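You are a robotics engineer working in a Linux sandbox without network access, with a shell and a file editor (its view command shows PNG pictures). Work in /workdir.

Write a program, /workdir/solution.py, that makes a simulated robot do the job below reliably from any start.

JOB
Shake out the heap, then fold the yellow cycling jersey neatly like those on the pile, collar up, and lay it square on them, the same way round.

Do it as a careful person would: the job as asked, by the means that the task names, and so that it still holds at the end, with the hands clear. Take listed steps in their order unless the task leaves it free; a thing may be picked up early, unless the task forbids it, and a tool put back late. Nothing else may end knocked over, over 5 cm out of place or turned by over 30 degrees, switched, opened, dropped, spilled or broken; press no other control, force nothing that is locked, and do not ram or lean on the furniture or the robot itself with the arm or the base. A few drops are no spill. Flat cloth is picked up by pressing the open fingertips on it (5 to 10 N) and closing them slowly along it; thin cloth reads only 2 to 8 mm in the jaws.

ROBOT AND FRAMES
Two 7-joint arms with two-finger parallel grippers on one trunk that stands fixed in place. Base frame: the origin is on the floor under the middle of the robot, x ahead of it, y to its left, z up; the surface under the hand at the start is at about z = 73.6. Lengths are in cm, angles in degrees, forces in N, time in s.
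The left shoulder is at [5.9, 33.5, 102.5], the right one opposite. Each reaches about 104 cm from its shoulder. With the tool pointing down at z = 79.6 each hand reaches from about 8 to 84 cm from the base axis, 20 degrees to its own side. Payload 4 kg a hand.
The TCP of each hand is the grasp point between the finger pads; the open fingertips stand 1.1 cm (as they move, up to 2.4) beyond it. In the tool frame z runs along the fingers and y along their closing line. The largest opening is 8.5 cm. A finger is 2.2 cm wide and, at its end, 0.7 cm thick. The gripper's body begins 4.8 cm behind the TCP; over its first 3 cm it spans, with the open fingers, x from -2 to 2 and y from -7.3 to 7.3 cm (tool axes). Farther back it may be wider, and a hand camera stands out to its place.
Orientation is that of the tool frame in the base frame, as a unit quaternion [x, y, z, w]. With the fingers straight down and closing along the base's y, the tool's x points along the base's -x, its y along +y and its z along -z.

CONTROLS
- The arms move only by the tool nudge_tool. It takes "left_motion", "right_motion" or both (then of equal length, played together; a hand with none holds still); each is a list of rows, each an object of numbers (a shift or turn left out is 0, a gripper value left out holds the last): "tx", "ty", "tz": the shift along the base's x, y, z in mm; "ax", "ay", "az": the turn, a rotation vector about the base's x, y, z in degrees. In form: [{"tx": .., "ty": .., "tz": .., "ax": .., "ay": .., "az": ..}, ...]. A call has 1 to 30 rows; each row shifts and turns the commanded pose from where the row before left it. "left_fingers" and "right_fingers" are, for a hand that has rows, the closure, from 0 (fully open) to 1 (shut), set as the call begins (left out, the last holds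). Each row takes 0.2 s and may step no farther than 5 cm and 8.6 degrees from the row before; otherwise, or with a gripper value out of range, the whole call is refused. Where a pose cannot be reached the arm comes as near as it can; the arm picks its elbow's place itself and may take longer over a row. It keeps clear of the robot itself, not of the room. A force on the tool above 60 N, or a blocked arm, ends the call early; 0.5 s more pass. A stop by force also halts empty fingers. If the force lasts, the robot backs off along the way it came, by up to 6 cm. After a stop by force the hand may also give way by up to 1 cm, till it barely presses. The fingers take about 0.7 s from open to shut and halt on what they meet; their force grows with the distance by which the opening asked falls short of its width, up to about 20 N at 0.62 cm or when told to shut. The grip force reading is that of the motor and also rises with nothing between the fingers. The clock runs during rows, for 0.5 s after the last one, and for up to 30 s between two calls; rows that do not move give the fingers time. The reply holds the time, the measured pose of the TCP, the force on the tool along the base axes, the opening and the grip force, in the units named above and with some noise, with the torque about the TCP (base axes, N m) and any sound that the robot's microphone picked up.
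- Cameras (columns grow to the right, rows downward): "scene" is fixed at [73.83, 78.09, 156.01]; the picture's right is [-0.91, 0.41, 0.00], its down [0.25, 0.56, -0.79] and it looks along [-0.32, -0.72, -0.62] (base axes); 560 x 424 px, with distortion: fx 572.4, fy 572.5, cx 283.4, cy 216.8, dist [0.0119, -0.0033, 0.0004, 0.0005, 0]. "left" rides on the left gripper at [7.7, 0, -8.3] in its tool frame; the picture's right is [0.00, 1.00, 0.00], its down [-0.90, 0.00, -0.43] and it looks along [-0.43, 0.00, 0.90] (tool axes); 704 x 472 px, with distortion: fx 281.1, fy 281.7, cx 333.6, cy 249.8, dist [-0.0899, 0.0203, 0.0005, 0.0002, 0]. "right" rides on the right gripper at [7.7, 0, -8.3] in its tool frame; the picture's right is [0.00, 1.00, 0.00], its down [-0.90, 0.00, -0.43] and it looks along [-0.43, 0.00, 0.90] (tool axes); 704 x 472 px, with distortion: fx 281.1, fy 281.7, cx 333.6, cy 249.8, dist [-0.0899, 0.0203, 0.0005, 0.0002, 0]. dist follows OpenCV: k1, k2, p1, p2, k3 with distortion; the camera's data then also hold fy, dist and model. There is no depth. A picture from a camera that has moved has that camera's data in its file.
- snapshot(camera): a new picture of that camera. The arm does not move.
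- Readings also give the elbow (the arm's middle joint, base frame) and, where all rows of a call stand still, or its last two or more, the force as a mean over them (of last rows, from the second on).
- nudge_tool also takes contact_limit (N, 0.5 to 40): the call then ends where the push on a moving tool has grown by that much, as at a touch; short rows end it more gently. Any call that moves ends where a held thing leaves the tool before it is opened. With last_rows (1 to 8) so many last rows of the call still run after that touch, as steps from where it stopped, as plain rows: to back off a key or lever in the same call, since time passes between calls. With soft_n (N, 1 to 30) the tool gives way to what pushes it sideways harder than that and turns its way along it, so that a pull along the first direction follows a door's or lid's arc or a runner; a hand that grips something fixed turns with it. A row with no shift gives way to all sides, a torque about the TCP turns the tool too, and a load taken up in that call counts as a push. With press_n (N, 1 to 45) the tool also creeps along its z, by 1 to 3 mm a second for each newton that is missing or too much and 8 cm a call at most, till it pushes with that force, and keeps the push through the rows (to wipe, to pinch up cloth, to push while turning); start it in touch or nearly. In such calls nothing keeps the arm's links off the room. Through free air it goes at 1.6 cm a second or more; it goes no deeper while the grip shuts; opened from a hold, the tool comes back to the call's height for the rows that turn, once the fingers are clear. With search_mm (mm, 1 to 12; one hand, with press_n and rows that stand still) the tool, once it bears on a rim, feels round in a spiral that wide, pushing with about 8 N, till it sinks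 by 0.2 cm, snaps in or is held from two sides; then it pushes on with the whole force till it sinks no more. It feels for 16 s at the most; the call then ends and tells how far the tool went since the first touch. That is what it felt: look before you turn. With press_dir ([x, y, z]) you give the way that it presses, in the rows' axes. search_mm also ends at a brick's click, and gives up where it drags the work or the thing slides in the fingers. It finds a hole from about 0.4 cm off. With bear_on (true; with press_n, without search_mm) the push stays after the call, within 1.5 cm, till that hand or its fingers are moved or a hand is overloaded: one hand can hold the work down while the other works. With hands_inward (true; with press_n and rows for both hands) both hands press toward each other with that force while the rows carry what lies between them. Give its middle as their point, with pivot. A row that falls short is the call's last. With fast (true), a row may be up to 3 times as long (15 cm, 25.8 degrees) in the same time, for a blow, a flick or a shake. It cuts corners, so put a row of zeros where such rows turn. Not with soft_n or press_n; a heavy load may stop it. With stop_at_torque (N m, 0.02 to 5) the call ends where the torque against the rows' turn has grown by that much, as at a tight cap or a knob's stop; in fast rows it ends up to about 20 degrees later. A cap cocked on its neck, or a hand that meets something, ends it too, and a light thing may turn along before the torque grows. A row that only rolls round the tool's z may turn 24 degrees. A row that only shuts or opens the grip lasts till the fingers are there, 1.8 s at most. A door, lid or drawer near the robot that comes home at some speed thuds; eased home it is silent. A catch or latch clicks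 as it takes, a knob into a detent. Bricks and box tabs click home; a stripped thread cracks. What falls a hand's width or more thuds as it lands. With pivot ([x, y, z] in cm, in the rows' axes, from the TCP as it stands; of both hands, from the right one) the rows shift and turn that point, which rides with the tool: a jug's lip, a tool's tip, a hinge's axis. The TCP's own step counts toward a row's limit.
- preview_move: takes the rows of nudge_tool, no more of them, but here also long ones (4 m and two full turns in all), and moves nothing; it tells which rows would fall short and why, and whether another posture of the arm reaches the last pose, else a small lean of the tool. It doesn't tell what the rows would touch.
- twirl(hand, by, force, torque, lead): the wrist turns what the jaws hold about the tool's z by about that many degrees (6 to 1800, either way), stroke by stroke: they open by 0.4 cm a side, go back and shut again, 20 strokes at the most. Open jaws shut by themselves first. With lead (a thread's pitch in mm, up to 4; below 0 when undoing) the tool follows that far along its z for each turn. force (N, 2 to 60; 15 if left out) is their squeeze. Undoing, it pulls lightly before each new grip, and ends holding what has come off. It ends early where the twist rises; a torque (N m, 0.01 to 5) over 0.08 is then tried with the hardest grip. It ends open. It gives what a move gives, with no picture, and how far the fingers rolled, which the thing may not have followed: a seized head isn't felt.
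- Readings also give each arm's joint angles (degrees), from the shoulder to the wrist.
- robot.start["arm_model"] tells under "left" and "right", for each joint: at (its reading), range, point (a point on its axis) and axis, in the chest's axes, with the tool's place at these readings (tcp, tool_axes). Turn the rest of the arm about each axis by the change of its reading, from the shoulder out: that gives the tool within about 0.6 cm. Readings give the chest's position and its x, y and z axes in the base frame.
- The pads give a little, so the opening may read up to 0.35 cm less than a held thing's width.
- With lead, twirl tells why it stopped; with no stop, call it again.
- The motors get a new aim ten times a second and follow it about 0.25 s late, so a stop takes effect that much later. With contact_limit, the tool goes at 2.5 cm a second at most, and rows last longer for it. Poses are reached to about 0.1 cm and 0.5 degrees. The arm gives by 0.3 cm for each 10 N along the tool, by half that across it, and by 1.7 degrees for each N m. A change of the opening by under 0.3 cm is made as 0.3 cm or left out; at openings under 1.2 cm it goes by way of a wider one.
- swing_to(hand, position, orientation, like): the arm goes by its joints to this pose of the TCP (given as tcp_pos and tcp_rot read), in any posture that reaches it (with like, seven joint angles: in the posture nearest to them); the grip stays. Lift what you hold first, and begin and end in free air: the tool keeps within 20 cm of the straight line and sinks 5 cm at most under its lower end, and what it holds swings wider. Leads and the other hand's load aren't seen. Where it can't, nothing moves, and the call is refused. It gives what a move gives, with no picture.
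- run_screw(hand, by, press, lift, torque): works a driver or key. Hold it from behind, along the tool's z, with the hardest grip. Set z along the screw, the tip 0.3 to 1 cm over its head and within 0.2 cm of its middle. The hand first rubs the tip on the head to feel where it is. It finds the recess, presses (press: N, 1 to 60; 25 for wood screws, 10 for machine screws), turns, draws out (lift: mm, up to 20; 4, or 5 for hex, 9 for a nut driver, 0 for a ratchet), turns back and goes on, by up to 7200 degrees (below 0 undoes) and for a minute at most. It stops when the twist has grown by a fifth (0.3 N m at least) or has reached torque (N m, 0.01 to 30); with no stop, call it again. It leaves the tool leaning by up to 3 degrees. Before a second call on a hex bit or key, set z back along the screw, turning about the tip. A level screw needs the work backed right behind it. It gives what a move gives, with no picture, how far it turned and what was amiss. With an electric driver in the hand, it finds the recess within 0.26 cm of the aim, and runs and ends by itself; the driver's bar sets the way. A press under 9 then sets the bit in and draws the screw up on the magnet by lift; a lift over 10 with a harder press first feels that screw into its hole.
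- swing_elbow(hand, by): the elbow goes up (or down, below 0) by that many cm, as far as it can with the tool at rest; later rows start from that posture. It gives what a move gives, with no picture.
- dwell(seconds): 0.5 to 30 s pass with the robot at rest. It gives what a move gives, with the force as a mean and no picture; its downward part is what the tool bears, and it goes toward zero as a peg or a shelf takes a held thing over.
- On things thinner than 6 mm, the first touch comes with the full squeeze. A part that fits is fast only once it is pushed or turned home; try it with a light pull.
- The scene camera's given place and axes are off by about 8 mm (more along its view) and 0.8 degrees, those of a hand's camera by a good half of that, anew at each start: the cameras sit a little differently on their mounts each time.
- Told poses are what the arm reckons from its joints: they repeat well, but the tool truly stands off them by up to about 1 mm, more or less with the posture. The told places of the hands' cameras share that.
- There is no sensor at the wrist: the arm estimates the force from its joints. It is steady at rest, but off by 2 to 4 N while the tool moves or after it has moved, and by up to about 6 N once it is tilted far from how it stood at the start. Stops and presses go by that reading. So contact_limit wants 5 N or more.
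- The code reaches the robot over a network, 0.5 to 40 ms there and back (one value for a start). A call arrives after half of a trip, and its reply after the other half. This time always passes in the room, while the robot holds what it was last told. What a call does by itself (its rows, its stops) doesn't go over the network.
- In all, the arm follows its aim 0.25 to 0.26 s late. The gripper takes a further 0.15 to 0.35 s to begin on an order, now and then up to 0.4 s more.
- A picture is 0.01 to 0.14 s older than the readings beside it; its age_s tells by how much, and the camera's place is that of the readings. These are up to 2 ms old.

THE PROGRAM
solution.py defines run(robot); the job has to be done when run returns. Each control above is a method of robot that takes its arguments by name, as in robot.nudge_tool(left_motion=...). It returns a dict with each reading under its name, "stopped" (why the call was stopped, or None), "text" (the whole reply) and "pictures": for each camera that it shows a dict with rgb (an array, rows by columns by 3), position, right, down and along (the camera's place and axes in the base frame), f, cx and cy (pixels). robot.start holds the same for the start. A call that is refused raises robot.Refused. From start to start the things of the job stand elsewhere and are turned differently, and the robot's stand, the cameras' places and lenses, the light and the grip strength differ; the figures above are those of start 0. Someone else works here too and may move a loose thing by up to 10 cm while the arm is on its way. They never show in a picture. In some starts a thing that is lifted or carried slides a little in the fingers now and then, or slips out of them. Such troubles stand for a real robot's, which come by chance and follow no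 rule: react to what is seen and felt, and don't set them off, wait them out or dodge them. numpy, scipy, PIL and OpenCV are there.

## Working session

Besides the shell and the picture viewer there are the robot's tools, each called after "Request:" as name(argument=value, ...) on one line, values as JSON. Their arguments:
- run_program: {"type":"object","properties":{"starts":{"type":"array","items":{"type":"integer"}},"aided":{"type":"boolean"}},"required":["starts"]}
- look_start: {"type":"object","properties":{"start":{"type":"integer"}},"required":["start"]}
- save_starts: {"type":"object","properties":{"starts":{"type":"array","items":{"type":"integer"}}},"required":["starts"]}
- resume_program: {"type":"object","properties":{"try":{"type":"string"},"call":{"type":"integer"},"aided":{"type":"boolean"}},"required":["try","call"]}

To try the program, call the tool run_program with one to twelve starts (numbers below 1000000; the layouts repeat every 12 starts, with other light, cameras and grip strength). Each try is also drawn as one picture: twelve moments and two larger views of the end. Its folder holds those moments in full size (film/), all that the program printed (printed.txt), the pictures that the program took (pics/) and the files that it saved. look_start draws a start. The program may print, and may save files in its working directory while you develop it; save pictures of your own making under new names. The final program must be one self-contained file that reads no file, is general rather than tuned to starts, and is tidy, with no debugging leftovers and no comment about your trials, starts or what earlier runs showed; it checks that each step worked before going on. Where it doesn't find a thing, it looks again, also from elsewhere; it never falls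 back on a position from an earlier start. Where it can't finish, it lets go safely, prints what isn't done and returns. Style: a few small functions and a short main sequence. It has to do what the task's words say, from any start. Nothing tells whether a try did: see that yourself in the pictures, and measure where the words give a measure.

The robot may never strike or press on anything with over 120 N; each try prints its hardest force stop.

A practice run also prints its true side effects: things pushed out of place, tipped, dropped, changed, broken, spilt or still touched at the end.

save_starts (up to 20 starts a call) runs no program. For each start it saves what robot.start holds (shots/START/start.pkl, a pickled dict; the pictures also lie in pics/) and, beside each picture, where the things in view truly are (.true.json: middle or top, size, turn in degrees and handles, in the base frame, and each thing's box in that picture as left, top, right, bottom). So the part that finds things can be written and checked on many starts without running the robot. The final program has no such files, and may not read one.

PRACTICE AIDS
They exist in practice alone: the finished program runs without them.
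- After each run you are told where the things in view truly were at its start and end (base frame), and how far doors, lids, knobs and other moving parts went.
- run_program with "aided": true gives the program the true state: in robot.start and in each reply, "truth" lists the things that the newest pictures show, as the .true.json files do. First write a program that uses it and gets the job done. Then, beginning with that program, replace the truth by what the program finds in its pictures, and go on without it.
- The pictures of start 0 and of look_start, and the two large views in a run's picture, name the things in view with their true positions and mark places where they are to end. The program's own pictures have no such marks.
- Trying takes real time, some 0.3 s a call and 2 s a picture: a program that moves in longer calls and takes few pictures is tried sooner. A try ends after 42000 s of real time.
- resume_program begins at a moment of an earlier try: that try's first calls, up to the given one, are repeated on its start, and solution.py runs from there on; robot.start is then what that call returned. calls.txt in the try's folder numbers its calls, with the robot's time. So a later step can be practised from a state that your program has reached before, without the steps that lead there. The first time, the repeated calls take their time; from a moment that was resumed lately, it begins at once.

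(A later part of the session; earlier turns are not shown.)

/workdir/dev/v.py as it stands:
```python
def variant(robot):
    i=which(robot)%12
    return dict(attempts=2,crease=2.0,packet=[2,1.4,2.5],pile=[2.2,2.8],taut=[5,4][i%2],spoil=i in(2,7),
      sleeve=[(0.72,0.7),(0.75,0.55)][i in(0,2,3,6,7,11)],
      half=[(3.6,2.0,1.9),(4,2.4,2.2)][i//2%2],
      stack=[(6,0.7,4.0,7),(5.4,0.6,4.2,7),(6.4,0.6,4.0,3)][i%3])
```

View /workdir/tmp/a.png

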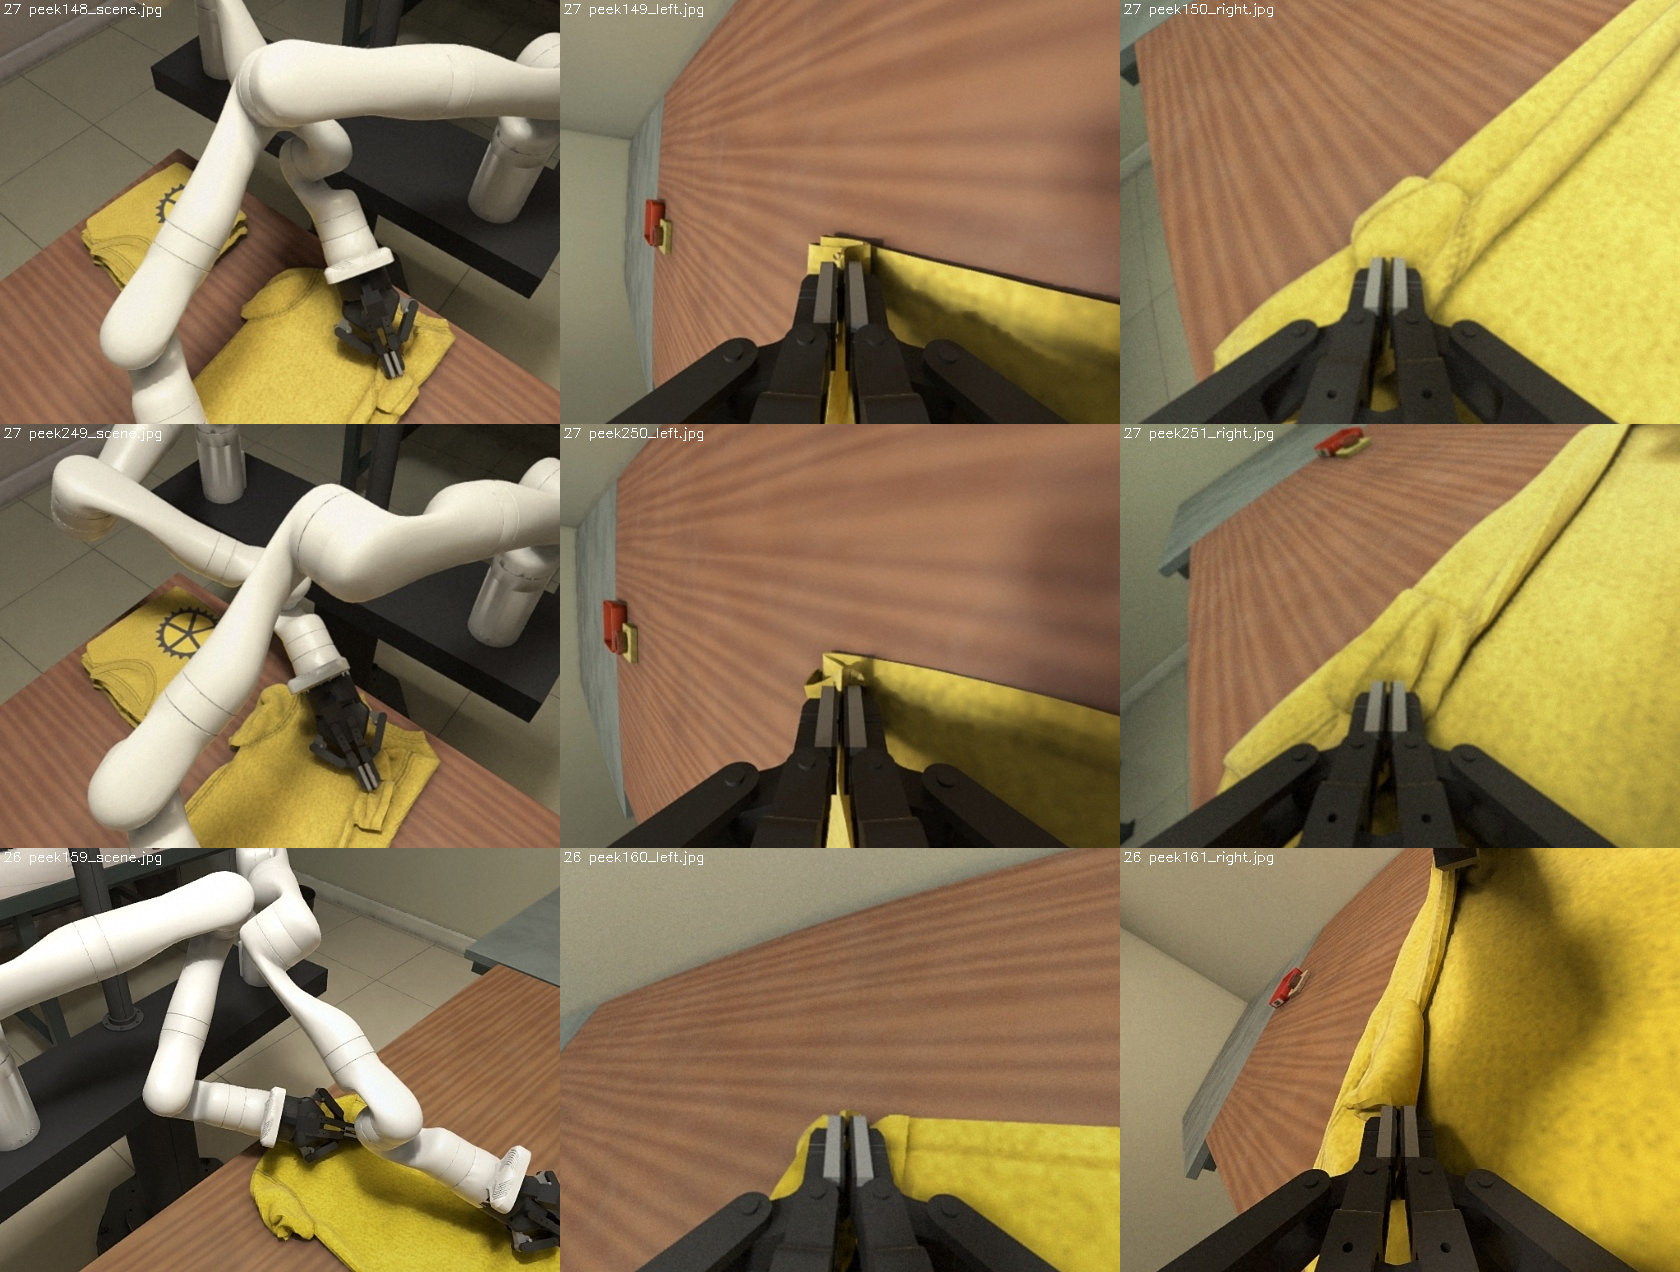

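```bash
cd /workdir/dev; wc -l p*.py hook.py v.py which.py build.sh; cat p0_head.py p1_see.py p2_shape.py
```

```text
   81 p0_head.py
  120 p1_see.py
  149 p2_shape.py
  167 p3_arms.py
  155 p4_scene.py
  115 p5_carry.py
  148 p6_spread.py
  150 p7_fold.py
   60 p8_main.py
   10 pin.py
   10 pk.py
   10 pk2.py
   60 hook.py
    6 v.py
    4 which.py
    2 build.sh
 1247 total
"""Shake out a crumpled yellow jersey, fold it like those on the pile and lay it on them.

Lengths are in cm and angles in degrees, in the robot's base frame.
"""
from contextlib import suppress
from functools import partial
from itertools import combinations, product
from types import SimpleNamespace

import cv2
import numpy as np
from scipy import ndimage
from scipy.optimize import least_squares
from scipy.spatial import cKDTree
from scipy.spatial.distance import cdist
from scipy.spatial.transform import Rotation

HANDS = ("left", "right")
SIDE = {"left": 1.0, "right": -1.0}
UP = np.array([0.0, 0.0, 1.0])

UPPER_ARM, FOREARM, WRIST_TO_TCP = 42.1, 31.4, 31.0
SHOULDER = {hand: np.array([5.9, 33.5 * SIDE[hand], 102.5]) for hand in HANDS}
CAMERA_AT, VIEW_TILT = np.array([7.7, 0.0, -8.3]), 9.0
CAMERA_AXES = np.array([[0.0, 1.0, 0.0], [-0.9, 0.0, -0.43], [-0.43, 0.0, 0.9]])
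FULL_OPENING = 8.5
PINCH_FORCE = 8.0
SWING_ROOM, NEAREST_WORK = 19.0, 30.5
ROUGH_TABLE_HEIGHT, ROUGH_PILE_HEIGHT = 74.0, 3.5
MOST_ATTEMPTS, MOST_SHAKES = 4, 9

CELL = 0.25
MAP_X, MAP_Y = np.arange(115, 10, -CELL), np.arange(115, -85, -CELL)
MAP = np.stack(np.meshgrid(MAP_X, MAP_Y, indexing="ij"), -1)


class Setback(Exception):
    """A step did not work; the jersey has to be looked at anew."""


class Unfinished(Exception):
    """The job cannot be finished."""


# ---------------------------------------------------------------- plane geometry

def norm(v):
    return np.linalg.norm(v, axis=-1)


def unit(v):
    v = np.asarray(v, float)
    return v / np.maximum(norm(v), 1e-9)[..., None]


def direction(angle):
    return np.stack([np.cos(np.radians(angle)), np.sin(np.radians(angle))], -1)


def bearing(v):
    return np.degrees(np.arctan2(v[..., 1], v[..., 0]))


def wrap(angle, period=360.0):
    return (angle + period / 2) % period - period / 2


class Frame:
    """A place and heading on the table."""

    def __init__(self, origin, angle):
        self.origin, self.angle = np.asarray(origin, float), wrap(float(angle))
        self.axes = direction(np.array([angle, angle + 90.0]))

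    def world(self, points):
        return self.origin + np.asarray(points, float) @ self.axes

    def local(self, points):
        return (np.asarray(points, float) - self.origin) @ self.axes.T


# ---------------------------------------------------------------- pictures to maps

def take_picture(reply, hand):
    """A hand camera's picture with its pose and lens."""
    shot = reply["pictures"][hand]
    return SimpleNamespace(
        hand=hand, rgb=np.asarray(shot["rgb"], np.uint8), position=np.asarray(shot["position"], float),
        axes=np.array([shot["right"], shot["down"], shot["along"]], float),
        focal=np.array([shot["f"], shot.get("fy", shot["f"])]), centre=np.array([shot["cx"], shot["cy"]]),
        dist=shot.get("dist", np.zeros(5)))


def project(picture, points, mount):
    """Pixels of points in space; mount holds the camera's shift and turn from its told pose."""
    local = (points - picture.position) @ picture.axes.T - mount[:3]
    local = local @ Rotation.from_rotvec(mount[3:], degrees=True).as_matrix()
    flat = np.clip(local[..., :2] / np.maximum(local[..., 2:], 1e-3), -3, 3)
    k1, k2, p1, p2, k3 = picture.dist
    r2 = (flat ** 2).sum(-1, keepdims=True)
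    gain = 1 + r2 * (k1 + r2 * (k2 + r2 * k3)) + 2 * (flat @ [p2, p1])[..., None]
    return (flat * gain + r2 * [p2, p1]) * picture.focal + picture.centre


def disc(radius):
    return cv2.getStructuringElement(cv2.MORPH_ELLIPSE, (2 * round(radius / CELL) + 1,) * 2)


def grow(mask, radius):
    """The mask widened by radius, or narrowed if that is negative."""
    change = cv2.dilate if radius > 0 else cv2.erode
    return change(mask.astype(np.uint8), disc(abs(radius))) > 0


def area(mask):
    return mask.sum() * CELL ** 2


def blobs(mask, least):
    """The connected parts of at least that area, largest first."""
    labels, _ = ndimage.label(mask)
    sizes = np.bincount(labels.ravel())[1:] * CELL ** 2
    return [labels == i + 1 for i in np.argsort(-sizes) if sizes[i] >= least]


def outline(mask, spacing=0.5):
    """Evenly spaced points round the mask, counter-clockwise."""
    rings, _ = cv2.findContours(mask.astype(np.uint8), cv2.RETR_EXTERNAL, cv2.CHAIN_APPROX_NONE)
    ring = max(rings, key=len)[:, 0]
    points = ndimage.gaussian_filter1d(MAP[ring[:, 1], ring[:, 0]], 1.2, axis=0, mode="wrap")
    run = np.r_[0, np.cumsum(norm(np.diff(points, axis=0)))]
    return np.column_stack([np.interp(np.arange(0, run[-1], spacing), run, p) for p in points.T])


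def top_view(picture, height, mount):
    """The picture as a map of the plane at that height: colours, what is in sight, cloth, print."""
    points = np.dstack([MAP, np.full(MAP.shape[:2], height)])
    pixels = project(picture, points, mount).astype(np.float32)
    rgb = cv2.remap(picture.rgb, pixels, None, cv2.INTER_LINEAR, borderMode=cv2.BORDER_REPLICATE)
    rays = (points - picture.position) @ picture.axes.T @ CAMERA_AXES
    at_jaws = CAMERA_AT + rays * ((CAMERA_AT[0] - 1.1) / np.maximum(-rays[..., :1], 1e-6))
    hidden = (at_jaws[..., 2] < 2.3) & ((abs(at_jaws[..., 1]) > 3.0) | (at_jaws[..., 2] < -2.6))
    seen = ((pixels > 1) & (pixels < np.array(picture.rgb.shape[1::-1]) - 2)).all(-1) & ~hidden
    rgb = cv2.GaussianBlur(rgb.astype(np.float32), (0, 0), 0.7) + 1
    cloth, ink, table = find_yellow(rgb, seen)
    return SimpleNamespace(rgb=rgb, seen=seen, cloth=cloth, ink=ink, table=table)


def spread_over(values, mask, width):
    """The values inside the mask, smoothed and continued over the whole map."""
    weighted = np.dstack([values * mask[..., None], mask]).astype(np.float32)
    small = cv2.resize(weighted, None, fx=CELL, fy=CELL, interpolation=cv2.INTER_AREA)
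    small = sum(cv2.GaussianBlur(small, (0, 0), width * 3 ** i) * 0.02 ** i for i in range(3))
    return cv2.resize(small[..., :-1] / (small[..., -1:] + 1e-12), mask.shape[::-1])


def solid(mask):
    """The mask without gaps, holes and specks."""
    mask = sum(blobs(mask, 3), np.zeros_like(mask))
    mask = ndimage.binary_fill_holes(grow(grow(mask, 0.5), -0.5))
    return sum(blobs(grow(grow(mask, -0.5), 0.5), 12), np.zeros_like(mask))


def brightest_yellow(rgb, seen):
    """The strongly yellow parts, cut at the level that gives them the sharpest rim."""
    red, green, blue = np.moveaxis(rgb, -1, 0)
    score = np.maximum(green - blue, 0) ** 2 / np.maximum(red, green)
    slope, inner = ndimage.gaussian_gradient_magnitude(score, 1.0), grow(seen, -1)
    masks = [solid(seen & (score > level)) for level in np.percentile(score[seen], 99.5) * np.arange(0.3, 0.85, 0.05)]
    rims = [mask & inner & ~grow(mask, -CELL) for mask in masks]
    sharp = np.array([slope[rim].sum() / (rim.sum() + 1) for rim in rims])
    return masks[np.argmax(sharp >= 0.9 * sharp.max())]


def find_yellow(rgb, seen):
    """Masks of the cloth, of the grey print on it and of the table round it."""
    red, green, blue = np.moveaxis(rgb, -1, 0)
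    colour = np.dstack([1 - blue / green, green / red, np.log(green)])
    sure = cloth = brightest_yellow(rgb, seen)
    ink = table = np.zeros_like(seen)
    for _ in range(2):
        clear = seen & ~grow(cloth, 1.5)
        around = clear & (ndimage.distance_transform_edt(~cloth) * CELL < 8)
        if not grow(cloth, -1).any() or not around.any():
            break
        table = clear & (abs(colour - np.median(colour[around], 0)) < [0.2, 0.1, 0.8]).all(-1)
        change = colour - spread_over(colour, table, 3)
        table &= (abs(change) < [0.1, 0.06, 0.6]).all(-1)
        change = colour - spread_over(colour, table, 3)
        usual = np.median(colour[cloth], 0)
        ink = seen & grow(grow(cloth, 2), -3) & (colour[..., 0] < 0.7 * usual[0]) & (colour[..., 2] < usual[2] - 0.1)
        inside, outside = change[grow(cloth & ~ink, -0.5)], change[around & table]
        gap = inside.mean(0) - outside.mean(0)
        weights = np.linalg.solve(np.cov(inside.T) + np.cov(outside.T) + np.diag([2e-4, 4e-4, 2e-2]), gap)
        likeness = (change - outside.mean(0)) @ weights / (gap @ weights)
        glare = (change[..., 2] > max(0.3, 0.7 * gap[2])) & (change[..., 0] > -0.05) & (green - blue > 50)
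        cloth = solid(seen & grow(sure, 6) & ((likeness > 0.5) | ink | glare))
        cloth = ndimage.binary_propagation(cloth & sure, mask=cloth)
    return cloth, ink & cloth, table


# ---------------------------------------------------------------- shapes on the map

def prints(ink):
    """The patches that a print covers."""
    return blobs(ndimage.binary_fill_holes(grow(ink, 0.75)), 50)


def find_print(ink, mask):
    """The middle of the print on that cloth, whole or not, or None."""
    return next((MAP[patch].mean(0) for patch in prints(ink & grow(mask, -0.5))), None)


def find_emblem(view, near=None):
    """The middle of the round print if all of it is in sight, else None."""
    best = None
    for patch in prints(view.ink):
        ring = outline(grow(grow(patch, -3), 3) if grow(patch, -3).any() else patch)
        middle = ring.mean(0)
        radii = norm(ring - middle)
        if radii.std() < 0.06 * radii.mean() and view.seen[grow(patch, 0.5)].all():
            if near is None or norm(middle - near) < (12 if best is None else norm(best - near)):
                best = middle
    return best


def fit_rectangle(mask, angle=None):
    """Frame and size of the rectangle along the middles of the mask's sides, its x nearest to angle."""
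    ring = outline(mask, CELL)
    middle, _, turn = cv2.minAreaRect(ring.astype(np.float32))
    frame = Frame(middle, turn if angle is None else angle + wrap(turn - angle, 90))
    size = np.ptp(frame.local(ring), axis=0)
    for _ in range(3):
        points, places, slopes, weights = frame.local(ring), np.zeros((2, 2)), [], []
        for axis, end in product((0, 1), (0, 1)):
            side = points[((points[:, axis] > 0) == end) & (abs(points[:, 1 - axis]) < 0.4 * size[1 - axis])]
            if len(side) < 4:
                return frame, size
            places[axis, end] = np.median(side[:, axis])
            slopes.append(np.polyfit(side[:, 1 - axis], side[:, axis], 1)[0] * (2 * axis - 1))
            weights.append(size[1 - axis] ** 3)
        size = places[:, 1] - places[:, 0]
        frame = Frame(frame.world(places.mean(1)), frame.angle + np.degrees(np.average(slopes, weights=weights)))
    return frame, size


def box_mask(frame, size, margin=0.0):
    return (abs(frame.local(MAP)) < np.asarray(size) / 2 + margin).all(-1)


def find_tips(mask, radius, bluntest=160):
    """The outline's corners: place, the way into the cloth and index on the outline."""
    ring, cells = outline(mask), MAP[::2, ::2][mask[::2, ::2]]
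    near = cKDTree(cells).query_ball_point(ring, radius)
    angles = np.array([len(n) for n in near]) * (2 * CELL) ** 2 / (np.pi * radius ** 2) * 360
    angles = ndimage.gaussian_filter1d(angles, 1.0, mode="wrap")
    peaks = np.flatnonzero((angles == ndimage.minimum_filter1d(angles, 17, mode="wrap")) & (angles < bluntest))
    return [SimpleNamespace(at=ring[i], inward=unit(cells[near[i]].mean(0) - ring[i]), index=i) for i in peaks]


def find_limb(mask, allowed):
    """The end of the largest part that sticks out of a heap, if possible in the allowed area, as a tip."""
    depth = ndimage.distance_transform_edt(mask) * CELL
    core = depth > 0.75 * depth.max()
    beyond = ndimage.distance_transform_edt(~core) * CELL - 0.75 * depth.max()
    limb = max(blobs(mask & allowed & (beyond > 0), 0) or [mask], key=lambda part: beyond[part].sum())
    middle = MAP[limb].mean(0)
    inward = unit(MAP[core][norm(MAP[core] - middle).argmin()] - middle)
    return SimpleNamespace(at=middle + inward * ((MAP[limb] - middle) @ inward).min(), inward=inward)


def find_hem(mask, width):
    """The straight end between two parallel sides, as a frame whose x points out of the cloth, or None."""
    ring, best, least = outline(mask), None, 1.0
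    for a, b in product(find_tips(mask, 4, bluntest=168), repeat=2):
        span, count = norm(b.at - a.at), (b.index - a.index) % len(ring)
        if abs(span - width) > 0.17 * width or count > len(ring) - 60:
            continue
        frame = Frame((a.at + b.at) / 2, bearing(b.at - a.at) - 90)
        points = frame.local(np.roll(ring, -a.index, 0))
        left, right = points[count:count + 30, 1], points[:-31:-1, 1]
        flaw = max(abs(points[:count, 0]).max() / 2.5, abs(left - right - span - 1.5).max() / 6, abs(left + right).max() / 12)
        if flaw < least:
            best, least = frame, flaw
    return best


def rim(ring, axis, side, across):
    """The outline's last coordinate along an axis toward one side, where the other coordinate is `across`."""
    off = abs(ring[:, 1 - axis] - across)
    return side * (side * ring[off < off.min() + 0.75, axis]).max()


def find_neck(ring):
    """The middle between the collar's two points, on an outline that has them toward -x."""
    top = ring[ring[:, 0] < ring[:, 0].min() + 3]
    halves = top[top[:, 1] >= top[:, 1].mean()], top[top[:, 1] <= top[:, 1].mean()]
    return np.mean([half[half[:, 0].argmin()] for half in halves], 0)


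def measure_body(mask, angle, creased=()):
    """The jersey's frame (on the hem, x away from the neck), its outline in that frame and its length.

    The axis runs from the neck along the sides that are creased already, or else through the middle of the hem.
    """
    ring, body = outline(mask), Frame([0, 0], angle)
    for _ in range(3):
        neck = Frame(body.world(find_neck(body.local(ring))), body.angle)
        points = neck.local(ring)
        length = max(rim(points, 0, 1, 0), 1)
        places = np.linspace(0.15, 0.93, 16) * length
        sides = {side: np.array([rim(points, 1, side, place) for place in places]) for side in (1, -1)}
        slopes = [np.polyfit(places, sides[side], 1)[0] for side in creased] or ((sides[1] + sides[-1]) / 2 / places)[-6:]
        angle = neck.angle + np.degrees(np.arctan(np.mean(slopes)))
        body = Frame(neck.origin + length * direction(angle), angle)
    return body, body.local(ring), length


def find_near_edge(views):
    """The table's edge next to the robot, as a frame whose x points across the table."""
    points = []
    for view in views:
        top = grow(grow(view.table | grow(view.cloth, 2), -1.5), 1.5)
        points.append(MAP[top & np.roll(grow(view.seen, -0.5) & ~top, -1, 0)])
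    points, angles, steps = np.vstack(points), np.arange(-30, 30, 0.5), np.arange(10, 60, 0.25)
    votes = np.array([np.histogram(points @ direction(angle), steps)[0] for angle in angles], float)
    i, j = np.unravel_index(ndimage.gaussian_filter1d(votes, 2).argmax(), votes.shape)
    return Frame(steps[j] * direction(angles[i]), angles[i])


def calibrate(pictures, emblem):
    """Both cameras' mount errors and the emblem's place in space, from many pictures of it."""
    mounts = {hand: np.zeros(6) for hand in HANDS}
    for _ in range(2):
        sightings = []
        for picture in pictures:
            middle = find_emblem(top_view(picture, emblem[2], mounts[picture.hand]), emblem[:2])
            if middle is not None:
                sightings.append((picture, project(picture, np.r_[middle, emblem[2]], mounts[picture.hand])))

        def errors(x):
            mount = dict(zip(HANDS, x[:12].reshape(2, 6)))
            misses = [(project(picture, x[12:], mount[picture.hand]) - pixel) / 0.5 for picture, pixel in sightings]
            return np.concatenate([x[:12] / 0.35, (x[12:] - emblem) / 5, *misses])

        fit = least_squares(errors, np.r_[np.zeros(12), emblem], loss="soft_l1", f_scale=3)
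        mounts, emblem = dict(zip(HANDS, fit.x[:12].reshape(2, 6))), fit.x[12:]
    return mounts, emblem, len(sightings) >= 5 and abs(fit.fun).max() < 6
```

```bash
cd /workdir/dev; cat p3_arms.py p4_scene.py
```

```text
# ---------------------------------------------------------------- arms

def tool(yaw, tilt=(0.0, 0.0)):
    """The hand pointing down with its camera toward yaw, then tilted to point along tilt (degrees in x, y)."""
    tilt = np.asarray(tilt, float)
    tip = Rotation.from_rotvec(np.stack([tilt[..., 1], -tilt[..., 0], 0 * tilt[..., 0]], -1), degrees=True)
    return tip * Rotation.from_rotvec(np.multiply.outer(yaw, UP), degrees=True) * Rotation.from_quat([1, 0, 0, 0])


def heading(hand, point):
    return bearing(np.asarray(point)[..., :2] - SHOULDER[hand][:2])


def fingertip(opening):
    """How far the fingertips stand beyond the TCP."""
    return 2.4 + 5.7 * (np.cos(np.arcsin(opening / 11.4 - 0.105)) - 0.9945)


def posture(hand, position, rotation):
    """Elbow-up joint angles for tool poses, points along the arm, and the wrist's place from the shoulder."""
    position = np.atleast_2d(position)
    wrist = position - rotation.apply([0, 0, WRIST_TO_TCP])
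    out = wrist - SHOULDER[hand]
    span, swing = np.clip(norm(out), 20, UPPER_ARM + FOREARM - 0.1), bearing(out)
    bend = np.degrees(np.arccos((span ** 2 - UPPER_ARM ** 2 - FOREARM ** 2) / (2 * UPPER_ARM * FOREARM)))
    rise = np.arccos((span ** 2 + UPPER_ARM ** 2 - FOREARM ** 2) / (2 * UPPER_ARM * span))
    dip = np.degrees(np.arctan2(norm(out[:, :2]), out[:, 2]) - rise)
    elbow = SHOULDER[hand] + Rotation.from_euler("ZY", np.c_[swing, dip], degrees=True).apply(UPPER_ARM * UP)
    forearm = Rotation.from_euler("ZY", np.c_[swing, dip + bend], degrees=True)
    roll, pitch, twist = (forearm.inv() * rotation * Rotation.from_quat([0, 0, 1, 0])).as_euler("ZYZ", degrees=True).T
    joints = np.c_[-SIDE[hand] * swing, dip, 0 * dip, bend, SIDE[hand] * roll, pitch, SIDE[hand] * twist]
    links = ((position, wrist), (wrist, elbow), (elbow, SHOULDER[hand]))
    body = [a + (b - a) * share for a, b in links for share in (0.25, 0.5, 0.75, 1.0)]
    body += [position + rotation.apply(part) for part in ([5.5, 0, -8.5], [4, 0, -17])]
    return joints, np.stack(body, 1), out


def strain(joints, out):
    """How far postures lie beyond what the arm does with ease."""
    def over(value, limit):
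        return np.maximum(value - limit, 0)
    return (6 * over(norm(out), 68) + 40 * over(norm(out), 71.5) + 5 * over(33, norm(out)) + 40 * over(27, norm(out))
            + 4 * over(17, norm(out[:, :2])) + 4 * over(joints[:, 5], 110) + 4 * over(abs(joints[:, 6]), 155))


def choose_poses(options):
    """From each hand's (positions, rotations, costs), the cheapest poses that keep the arms apart."""
    costs, bodies, picks = [], [], []
    for hand, (positions, rotations, cost) in options.items():
        joints, body, out = posture(hand, positions, rotations)
        cost = cost + strain(joints, out)
        keep = np.argsort(cost)[:70]
        costs.append(cost[keep])
        bodies.append(body[keep].astype(np.float32))
        picks.append(keep)
    total = costs[0]
    if len(costs) == 2:
        gaps = cdist(*(body.reshape(-1, 3) for body in bodies)).reshape(bodies[0].shape[:2] + bodies[1].shape[:2])
        total = costs[0][:, None] + costs[1] + 20 * np.maximum(13 - gaps.min((1, 3)), 0)
    best = np.unravel_index(total.argmin(), total.shape)
    return {hand: keep[i] for hand, keep, i in zip(options, picks, best)}, total.min()


def shifted(station, shift):
    return {hand: (position + shift, rotation) for hand, (position, rotation) in station.items()}


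def gap(station):
    """How near the two arms come to each other."""
    return cdist(*(posture(hand, *station[hand])[1][0] for hand in HANDS)).min()


def parted(station):
    """The station with each hand moved to its own side till the arms have room to swing."""
    for shift in range(0, 20, 2):
        apart = {hand: (position + [0, shift * SIDE[hand], 0], rotation) for hand, (position, rotation) in station.items()}
        if gap(apart) > SWING_ROOM:
            break
    return apart


def raised(sideways=32, lean=12):
    """A station high over the table, out of the way."""
    return {hand: (np.array([40.0, sideways * SIDE[hand], 130.0]), tool(0, (lean, 0))) for hand in HANDS}


def row(shift=(0, 0, 0), turn=(0, 0, 0)):
    return dict(zip(("tx", "ty", "tz", "ax", "ay", "az"), np.r_[10.0 * np.asarray(shift), turn].tolist()))


class Arms:
    """Both arms; a station is a dict that gives some hands a pose (position, rotation)."""

    def __init__(self, robot):
        self.robot, self.state = robot, dict(robot.start)
        self.aim = {hand: self.pose(hand) for hand in HANDS}

    def call(self, control, **arguments):
        reply = getattr(self.robot, control)(**arguments)
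        self.state.update(reply)
        return reply

    def pose(self, hand):
        return np.array(self.state[hand + "_tcp_pos"], float), Rotation.from_quat(self.state[hand + "_tcp_rot"])

    def holds(self, hand, least=0.1):
        return least < self.state[hand + "_gripper_width"] < 2.0

    def picture(self, hand):
        self.call("snapshot", camera=hand)
        return take_picture(self.state, hand)

    def follow(self, stations, step=4.8, opening=None, **options):
        """Go through the stations in straight lines; returns why the move was stopped, if it was."""
        rows = {hand: [] for hand in stations[0]}
        for station in stations:
            legs = {hand: (position - self.aim[hand][0], (rotation * self.aim[hand][1].inv()).as_rotvec(degrees=True))
                    for hand, (position, rotation) in station.items()}
            count = int(max(1, *(np.ceil(max(norm(shift) / step, norm(turn) / 8)) for shift, turn in legs.values())))
            for hand, (shift, turn) in legs.items():
                rows[hand] += [row(shift / count, turn / count)] * count
            self.aim.update(station)
        if opening is not None:
            options.update({hand + "_fingers": float(1 - opening / FULL_OPENING) for hand in rows})
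        stopped = None
        while any(rows.values()) and not stopped:
            motions = {hand + "_motion": part[:30] for hand, part in rows.items()}
            stopped = self.call("nudge_tool", **motions, **options)["stopped"]
            rows = {hand: part[30:] for hand, part in rows.items()}
        for hand in rows:
            if stopped or "press_n" in options or not self.is_at(hand, *self.aim[hand]):
                self.aim[hand] = self.pose(hand)
        return stopped

    def shifted(self, hands, shift=(0, 0, 0)):
        return shifted({hand: self.aim[hand] for hand in hands}, shift)

    def is_at(self, hand, position, rotation):
        at, turned = self.pose(hand)
        return norm(at - position) < 1 and np.degrees((turned * rotation.inv()).magnitude()) < 4

    def swing(self, hand, position, rotation):
        """Swing one empty hand to a pose with its elbow up; tells whether it got there."""
        try:
            if not self.is_at(hand, position, rotation):
                self.call("swing_to", hand=hand, position=position.tolist(), orientation=rotation.as_quat().tolist(),
                          like=posture(hand, position, rotation)[0][0].tolist())
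                self.aim[hand] = self.pose(hand)
        except self.robot.Refused:
            return False
        return self.is_at(hand, position, rotation)

    def travel(self, station):
        """Bring empty hands to a station in free air; a hand that has no place in it is raised out of the way."""
        station = {**raised(), **station}
        near = parted(station)
        if gap(self.aim) < SWING_ROOM:
            self.follow([parted(self.aim)])
        room = {hand: gap({**self.aim, hand: near[hand]}) for hand in HANDS}
        order = sorted(HANDS, key=room.get, reverse=True)
        if room[order[0]] < 16 or not all(self.swing(hand, *near[hand]) for hand in order):
            for goal, hand in product((raised(), near), order[::-1]):
                self.swing(hand, *goal[hand])
        if not all(self.is_at(hand, *station[hand]) for hand in HANDS) and self.follow([station]):
            raise Setback("the hands could not get to their places")


# ---------------------------------------------------------------- looking round

def eye_pose(hand, target, height, short, turn=0.0):
    """A pose whose camera sees the target past the fingers, from that far above and about `short` before it."""
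    way, ranges = heading(hand, target), np.arange(30.0, 90.0)
    pitches = np.degrees(np.arctan2(norm(target[:2] - SHOULDER[hand][:2]) - ranges, height))
    rotations = tool(way + turn, VIEW_TILT * direction(way + turn) + np.outer(pitches, direction(way)))
    cameras = np.c_[SHOULDER[hand][:2] + np.outer(ranges, direction(way)), np.full(len(ranges), target[2] + height)]
    positions = cameras - rotations.apply(CAMERA_AT)
    joints, _, out = posture(hand, positions, rotations)
    best = np.argmin(abs(ranges + short - norm(target[:2] - SHOULDER[hand][:2])) + strain(joints, out))
    return positions[best], rotations[best]


class Scene:
    """What is known of the table and the pile, and the means to look at the jersey."""

    def __init__(self, arms):
        self.arms = arms
        self.mounts = {hand: np.zeros(6) for hand in HANDS}
        self.height = ROUGH_TABLE_HEIGHT
        self.edge = self.bare = self.side = None
        self.pile = self.size = self.emblem = self.jersey_at = None

    def view(self, picture, above):
        return top_view(picture, self.height + above, self.mounts[picture.hand])

    def survey(self):
        """Find the table, the pile and the heap, feel the table's height and measure the pile."""
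        pictures = [take_picture(self.arms.state, hand) for hand in HANDS]
        for sideways, lean in ((32, 12), (14, 30), (48, 25)):
            self.arms.travel(raised(sideways, lean))
            pictures += [self.arms.picture(hand) for hand in HANDS]
            if self.find_things(pictures):
                break
        else:
            raise Unfinished("the heap and the pile were not both found")
        self.feel_table()
        for higher in (0, 4, 8):
            if self.calibrate_on_pile(higher):
                break
        if not self.measure_pile():
            raise Unfinished("the pile could not be measured")

    def find_things(self, pictures):
        """Tell the pile, the heap and the bare table apart; returns whether all are in the pictures."""
        tops = [self.view(picture, ROUGH_PILE_HEIGHT) for picture in pictures[-2:]]
        things = [grow(core, 3.5) for core in blobs(grow(agreed(tops), -3.5), 12)]
        emblems = [middle for middle in map(find_emblem, tops) if middle is not None]
        piles = [thing for thing in things if any(norm(MAP[thing] - middle).min() < 1 for middle in emblems)]
        if len(things) < 2 or not piles:
            return False
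        pile = max(piles, key=lambda thing: area(thing) / np.prod(cv2.minAreaRect(np.float32(outline(thing)))[1]))
        heap = next(thing for thing in things if thing is not pile)
        self.pile, self.size = fit_rectangle(pile)
        self.emblem = np.r_[min(emblems, key=lambda middle: norm(middle - self.pile.origin)), self.height]
        self.jersey_at = MAP[heap].mean(0)
        level = [self.view(picture, 0) for picture in pictures]
        self.edge = find_near_edge(level)
        self.side = np.sign((self.jersey_at - self.pile.origin) @ self.edge.axes[1])
        votes = sum(view.table * 1.0 - (view.seen & ~view.table & ~grow(view.cloth, 4)) for view in level)
        free = ((votes > 0) | grow(heap | pile, 6)) & (self.edge.local(MAP)[..., 0] > 0)
        self.bare = ~sum(blobs(grow(grow(~free, -0.25), 0.25), 6), grow(heap | pile, 4))
        return grow(self.bare, -9).any()

    def feel_table(self):
        spots = MAP[grow(self.bare, -9)]
        hand = HANDS[int(self.jersey_at[1] < self.pile.origin[1])]
        spot = spots[np.argmin(norm(spots - self.jersey_at) + 2 * abs(norm(spots - SHOULDER[hand][:2]) - 50))]
        rotation = tool(heading(hand, spot))
        self.arms.travel({hand: (np.r_[spot, self.height + 18], rotation)})
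        self.arms.follow([{hand: (np.r_[spot, self.height + 5], rotation)}], opening=FULL_OPENING)
        self.arms.follow([{hand: (np.r_[spot, self.height - 3], rotation)}], contact_limit=6)
        self.arms.follow([self.arms.shifted([hand])] * 3, press_n=7)
        self.height = self.arms.pose(hand)[0][2] - fingertip(FULL_OPENING)
        self.arms.follow([self.arms.shifted([hand], 18 * UP)])

    def calibrate_on_pile(self, higher):
        """Look at the pile's emblem from several sides, which shows its height and how the cameras are mounted."""
        pictures, target = [], np.r_[self.pile.origin, self.height]
        for hand in sorted(HANDS, key=lambda hand: -norm(target - SHOULDER[hand])):
            for height, short, turn in ((56, 28, 0), (42, 20, -65), (42, 20, 65), (42, 0, 0)):
                self.arms.travel({hand: eye_pose(hand, target, height + higher, short, turn)})
                pictures.append(self.arms.picture(hand))
        self.emblem[2] = self.height + ROUGH_PILE_HEIGHT
        mounts, emblem, agrees = calibrate(pictures, self.emblem)
        if agrees:
            self.mounts, self.emblem = mounts, emblem
        return agrees

    def view_pile(self, above, higher=0):
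        """The pile from straight above, mapped at that height over its top, and the cloth that is of one piece with it."""
        target = np.r_[self.pile.origin, self.height]
        hand = min(HANDS, key=lambda hand: norm(target - SHOULDER[hand]))
        self.arms.travel({hand: eye_pose(hand, target, 42 + higher, 0)})
        view = self.view(self.arms.picture(hand), self.emblem[2] - self.height + above)
        return view, ndimage.binary_propagation(view.cloth & box_mask(self.pile, self.size, -5), mask=view.cloth)

    def measure_pile(self):
        """Find the pile's size and frame, x toward the collar; tells whether its top was in sight."""
        for higher in (0, 7, 14):
            view, pile = self.view_pile(-1, higher)
            middle = find_emblem(view, self.emblem[:2])
            if middle is not None and pile.any():
                self.emblem[:2], pile = middle, pile & box_mask(self.pile, self.size, 3.5)
                self.pile, self.size = fit_rectangle(pile, bearing(MAP[pile].mean(0) - middle))
                return True
        return False

    def track_pile(self, pictures):
        """Follow the pile by its emblem, in case someone has moved it; returns the shift."""
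        for picture in sorted(pictures, key=lambda picture: norm(picture.position[:2] - self.emblem[:2])):
            middle = find_emblem(self.view(picture, self.emblem[2] - self.height), self.emblem[:2])
            if middle is not None:
                shift = (middle - self.emblem[:2]) * (norm(middle - self.emblem[:2]) > 1)
                self.pile = Frame(self.pile.origin + shift, self.pile.angle)
                self.emblem[:2] += shift
                return shift
        return np.zeros(2)

    def look(self, above=0.7):
        """The jersey on the table as both hand cameras see it, mapped at that height."""
        for attempt in range(4):
            self.arms.follow([self.arms.shifted(HANDS)], opening=FULL_OPENING)
            self.arms.travel({hand: eye_pose(hand, np.r_[self.jersey_at, self.height], 58, 28) for hand in HANDS})
            pictures = [self.arms.picture(hand) for hand in HANDS]
            self.track_pile(pictures)
            sight = self.find_jersey(pictures, above)
            if sight is None:
                self.jersey_at = self.edge.world([30, 25 * (attempt - 1)])
                continue
            self.jersey_at = MAP[sight.mask].mean(0)
            if sight.whole or attempt > 1:
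                return sight
        raise Setback("the jersey is not to be seen on the table")

    def find_jersey(self, pictures, above):
        views = [self.view(picture, above) for picture in pictures]
        elsewhere = ~box_mask(self.pile, self.size, 2) & (self.edge.local(MAP)[..., 0] > -4)
        parts = blobs(grow(grow(agreed(views) & elsewhere, -0.75), 0.75), 100)
        if not parts:
            return None
        seen, cloth, ink = np.any([(view.seen, view.cloth, view.ink) for view in views], 0)
        return SimpleNamespace(mask=parts[0], bulk=cloth, whole=seen[grow(parts[0], 1)].all(), emblem=find_print(ink, parts[0]))

    def is_clear(self, points):
        """Whether fingers can be set down there: on the table and away from the pile."""
        return (self.edge.local(points)[..., 0] > 0) & (abs(self.pile.local(points)) > self.size / 2 + 3.5).any(-1)


def agreed(views):
    """Where all the views that see a place find cloth."""
    return np.any([view.cloth for view in views], 0) & np.all([view.cloth | ~view.seen for view in views], 0)
```

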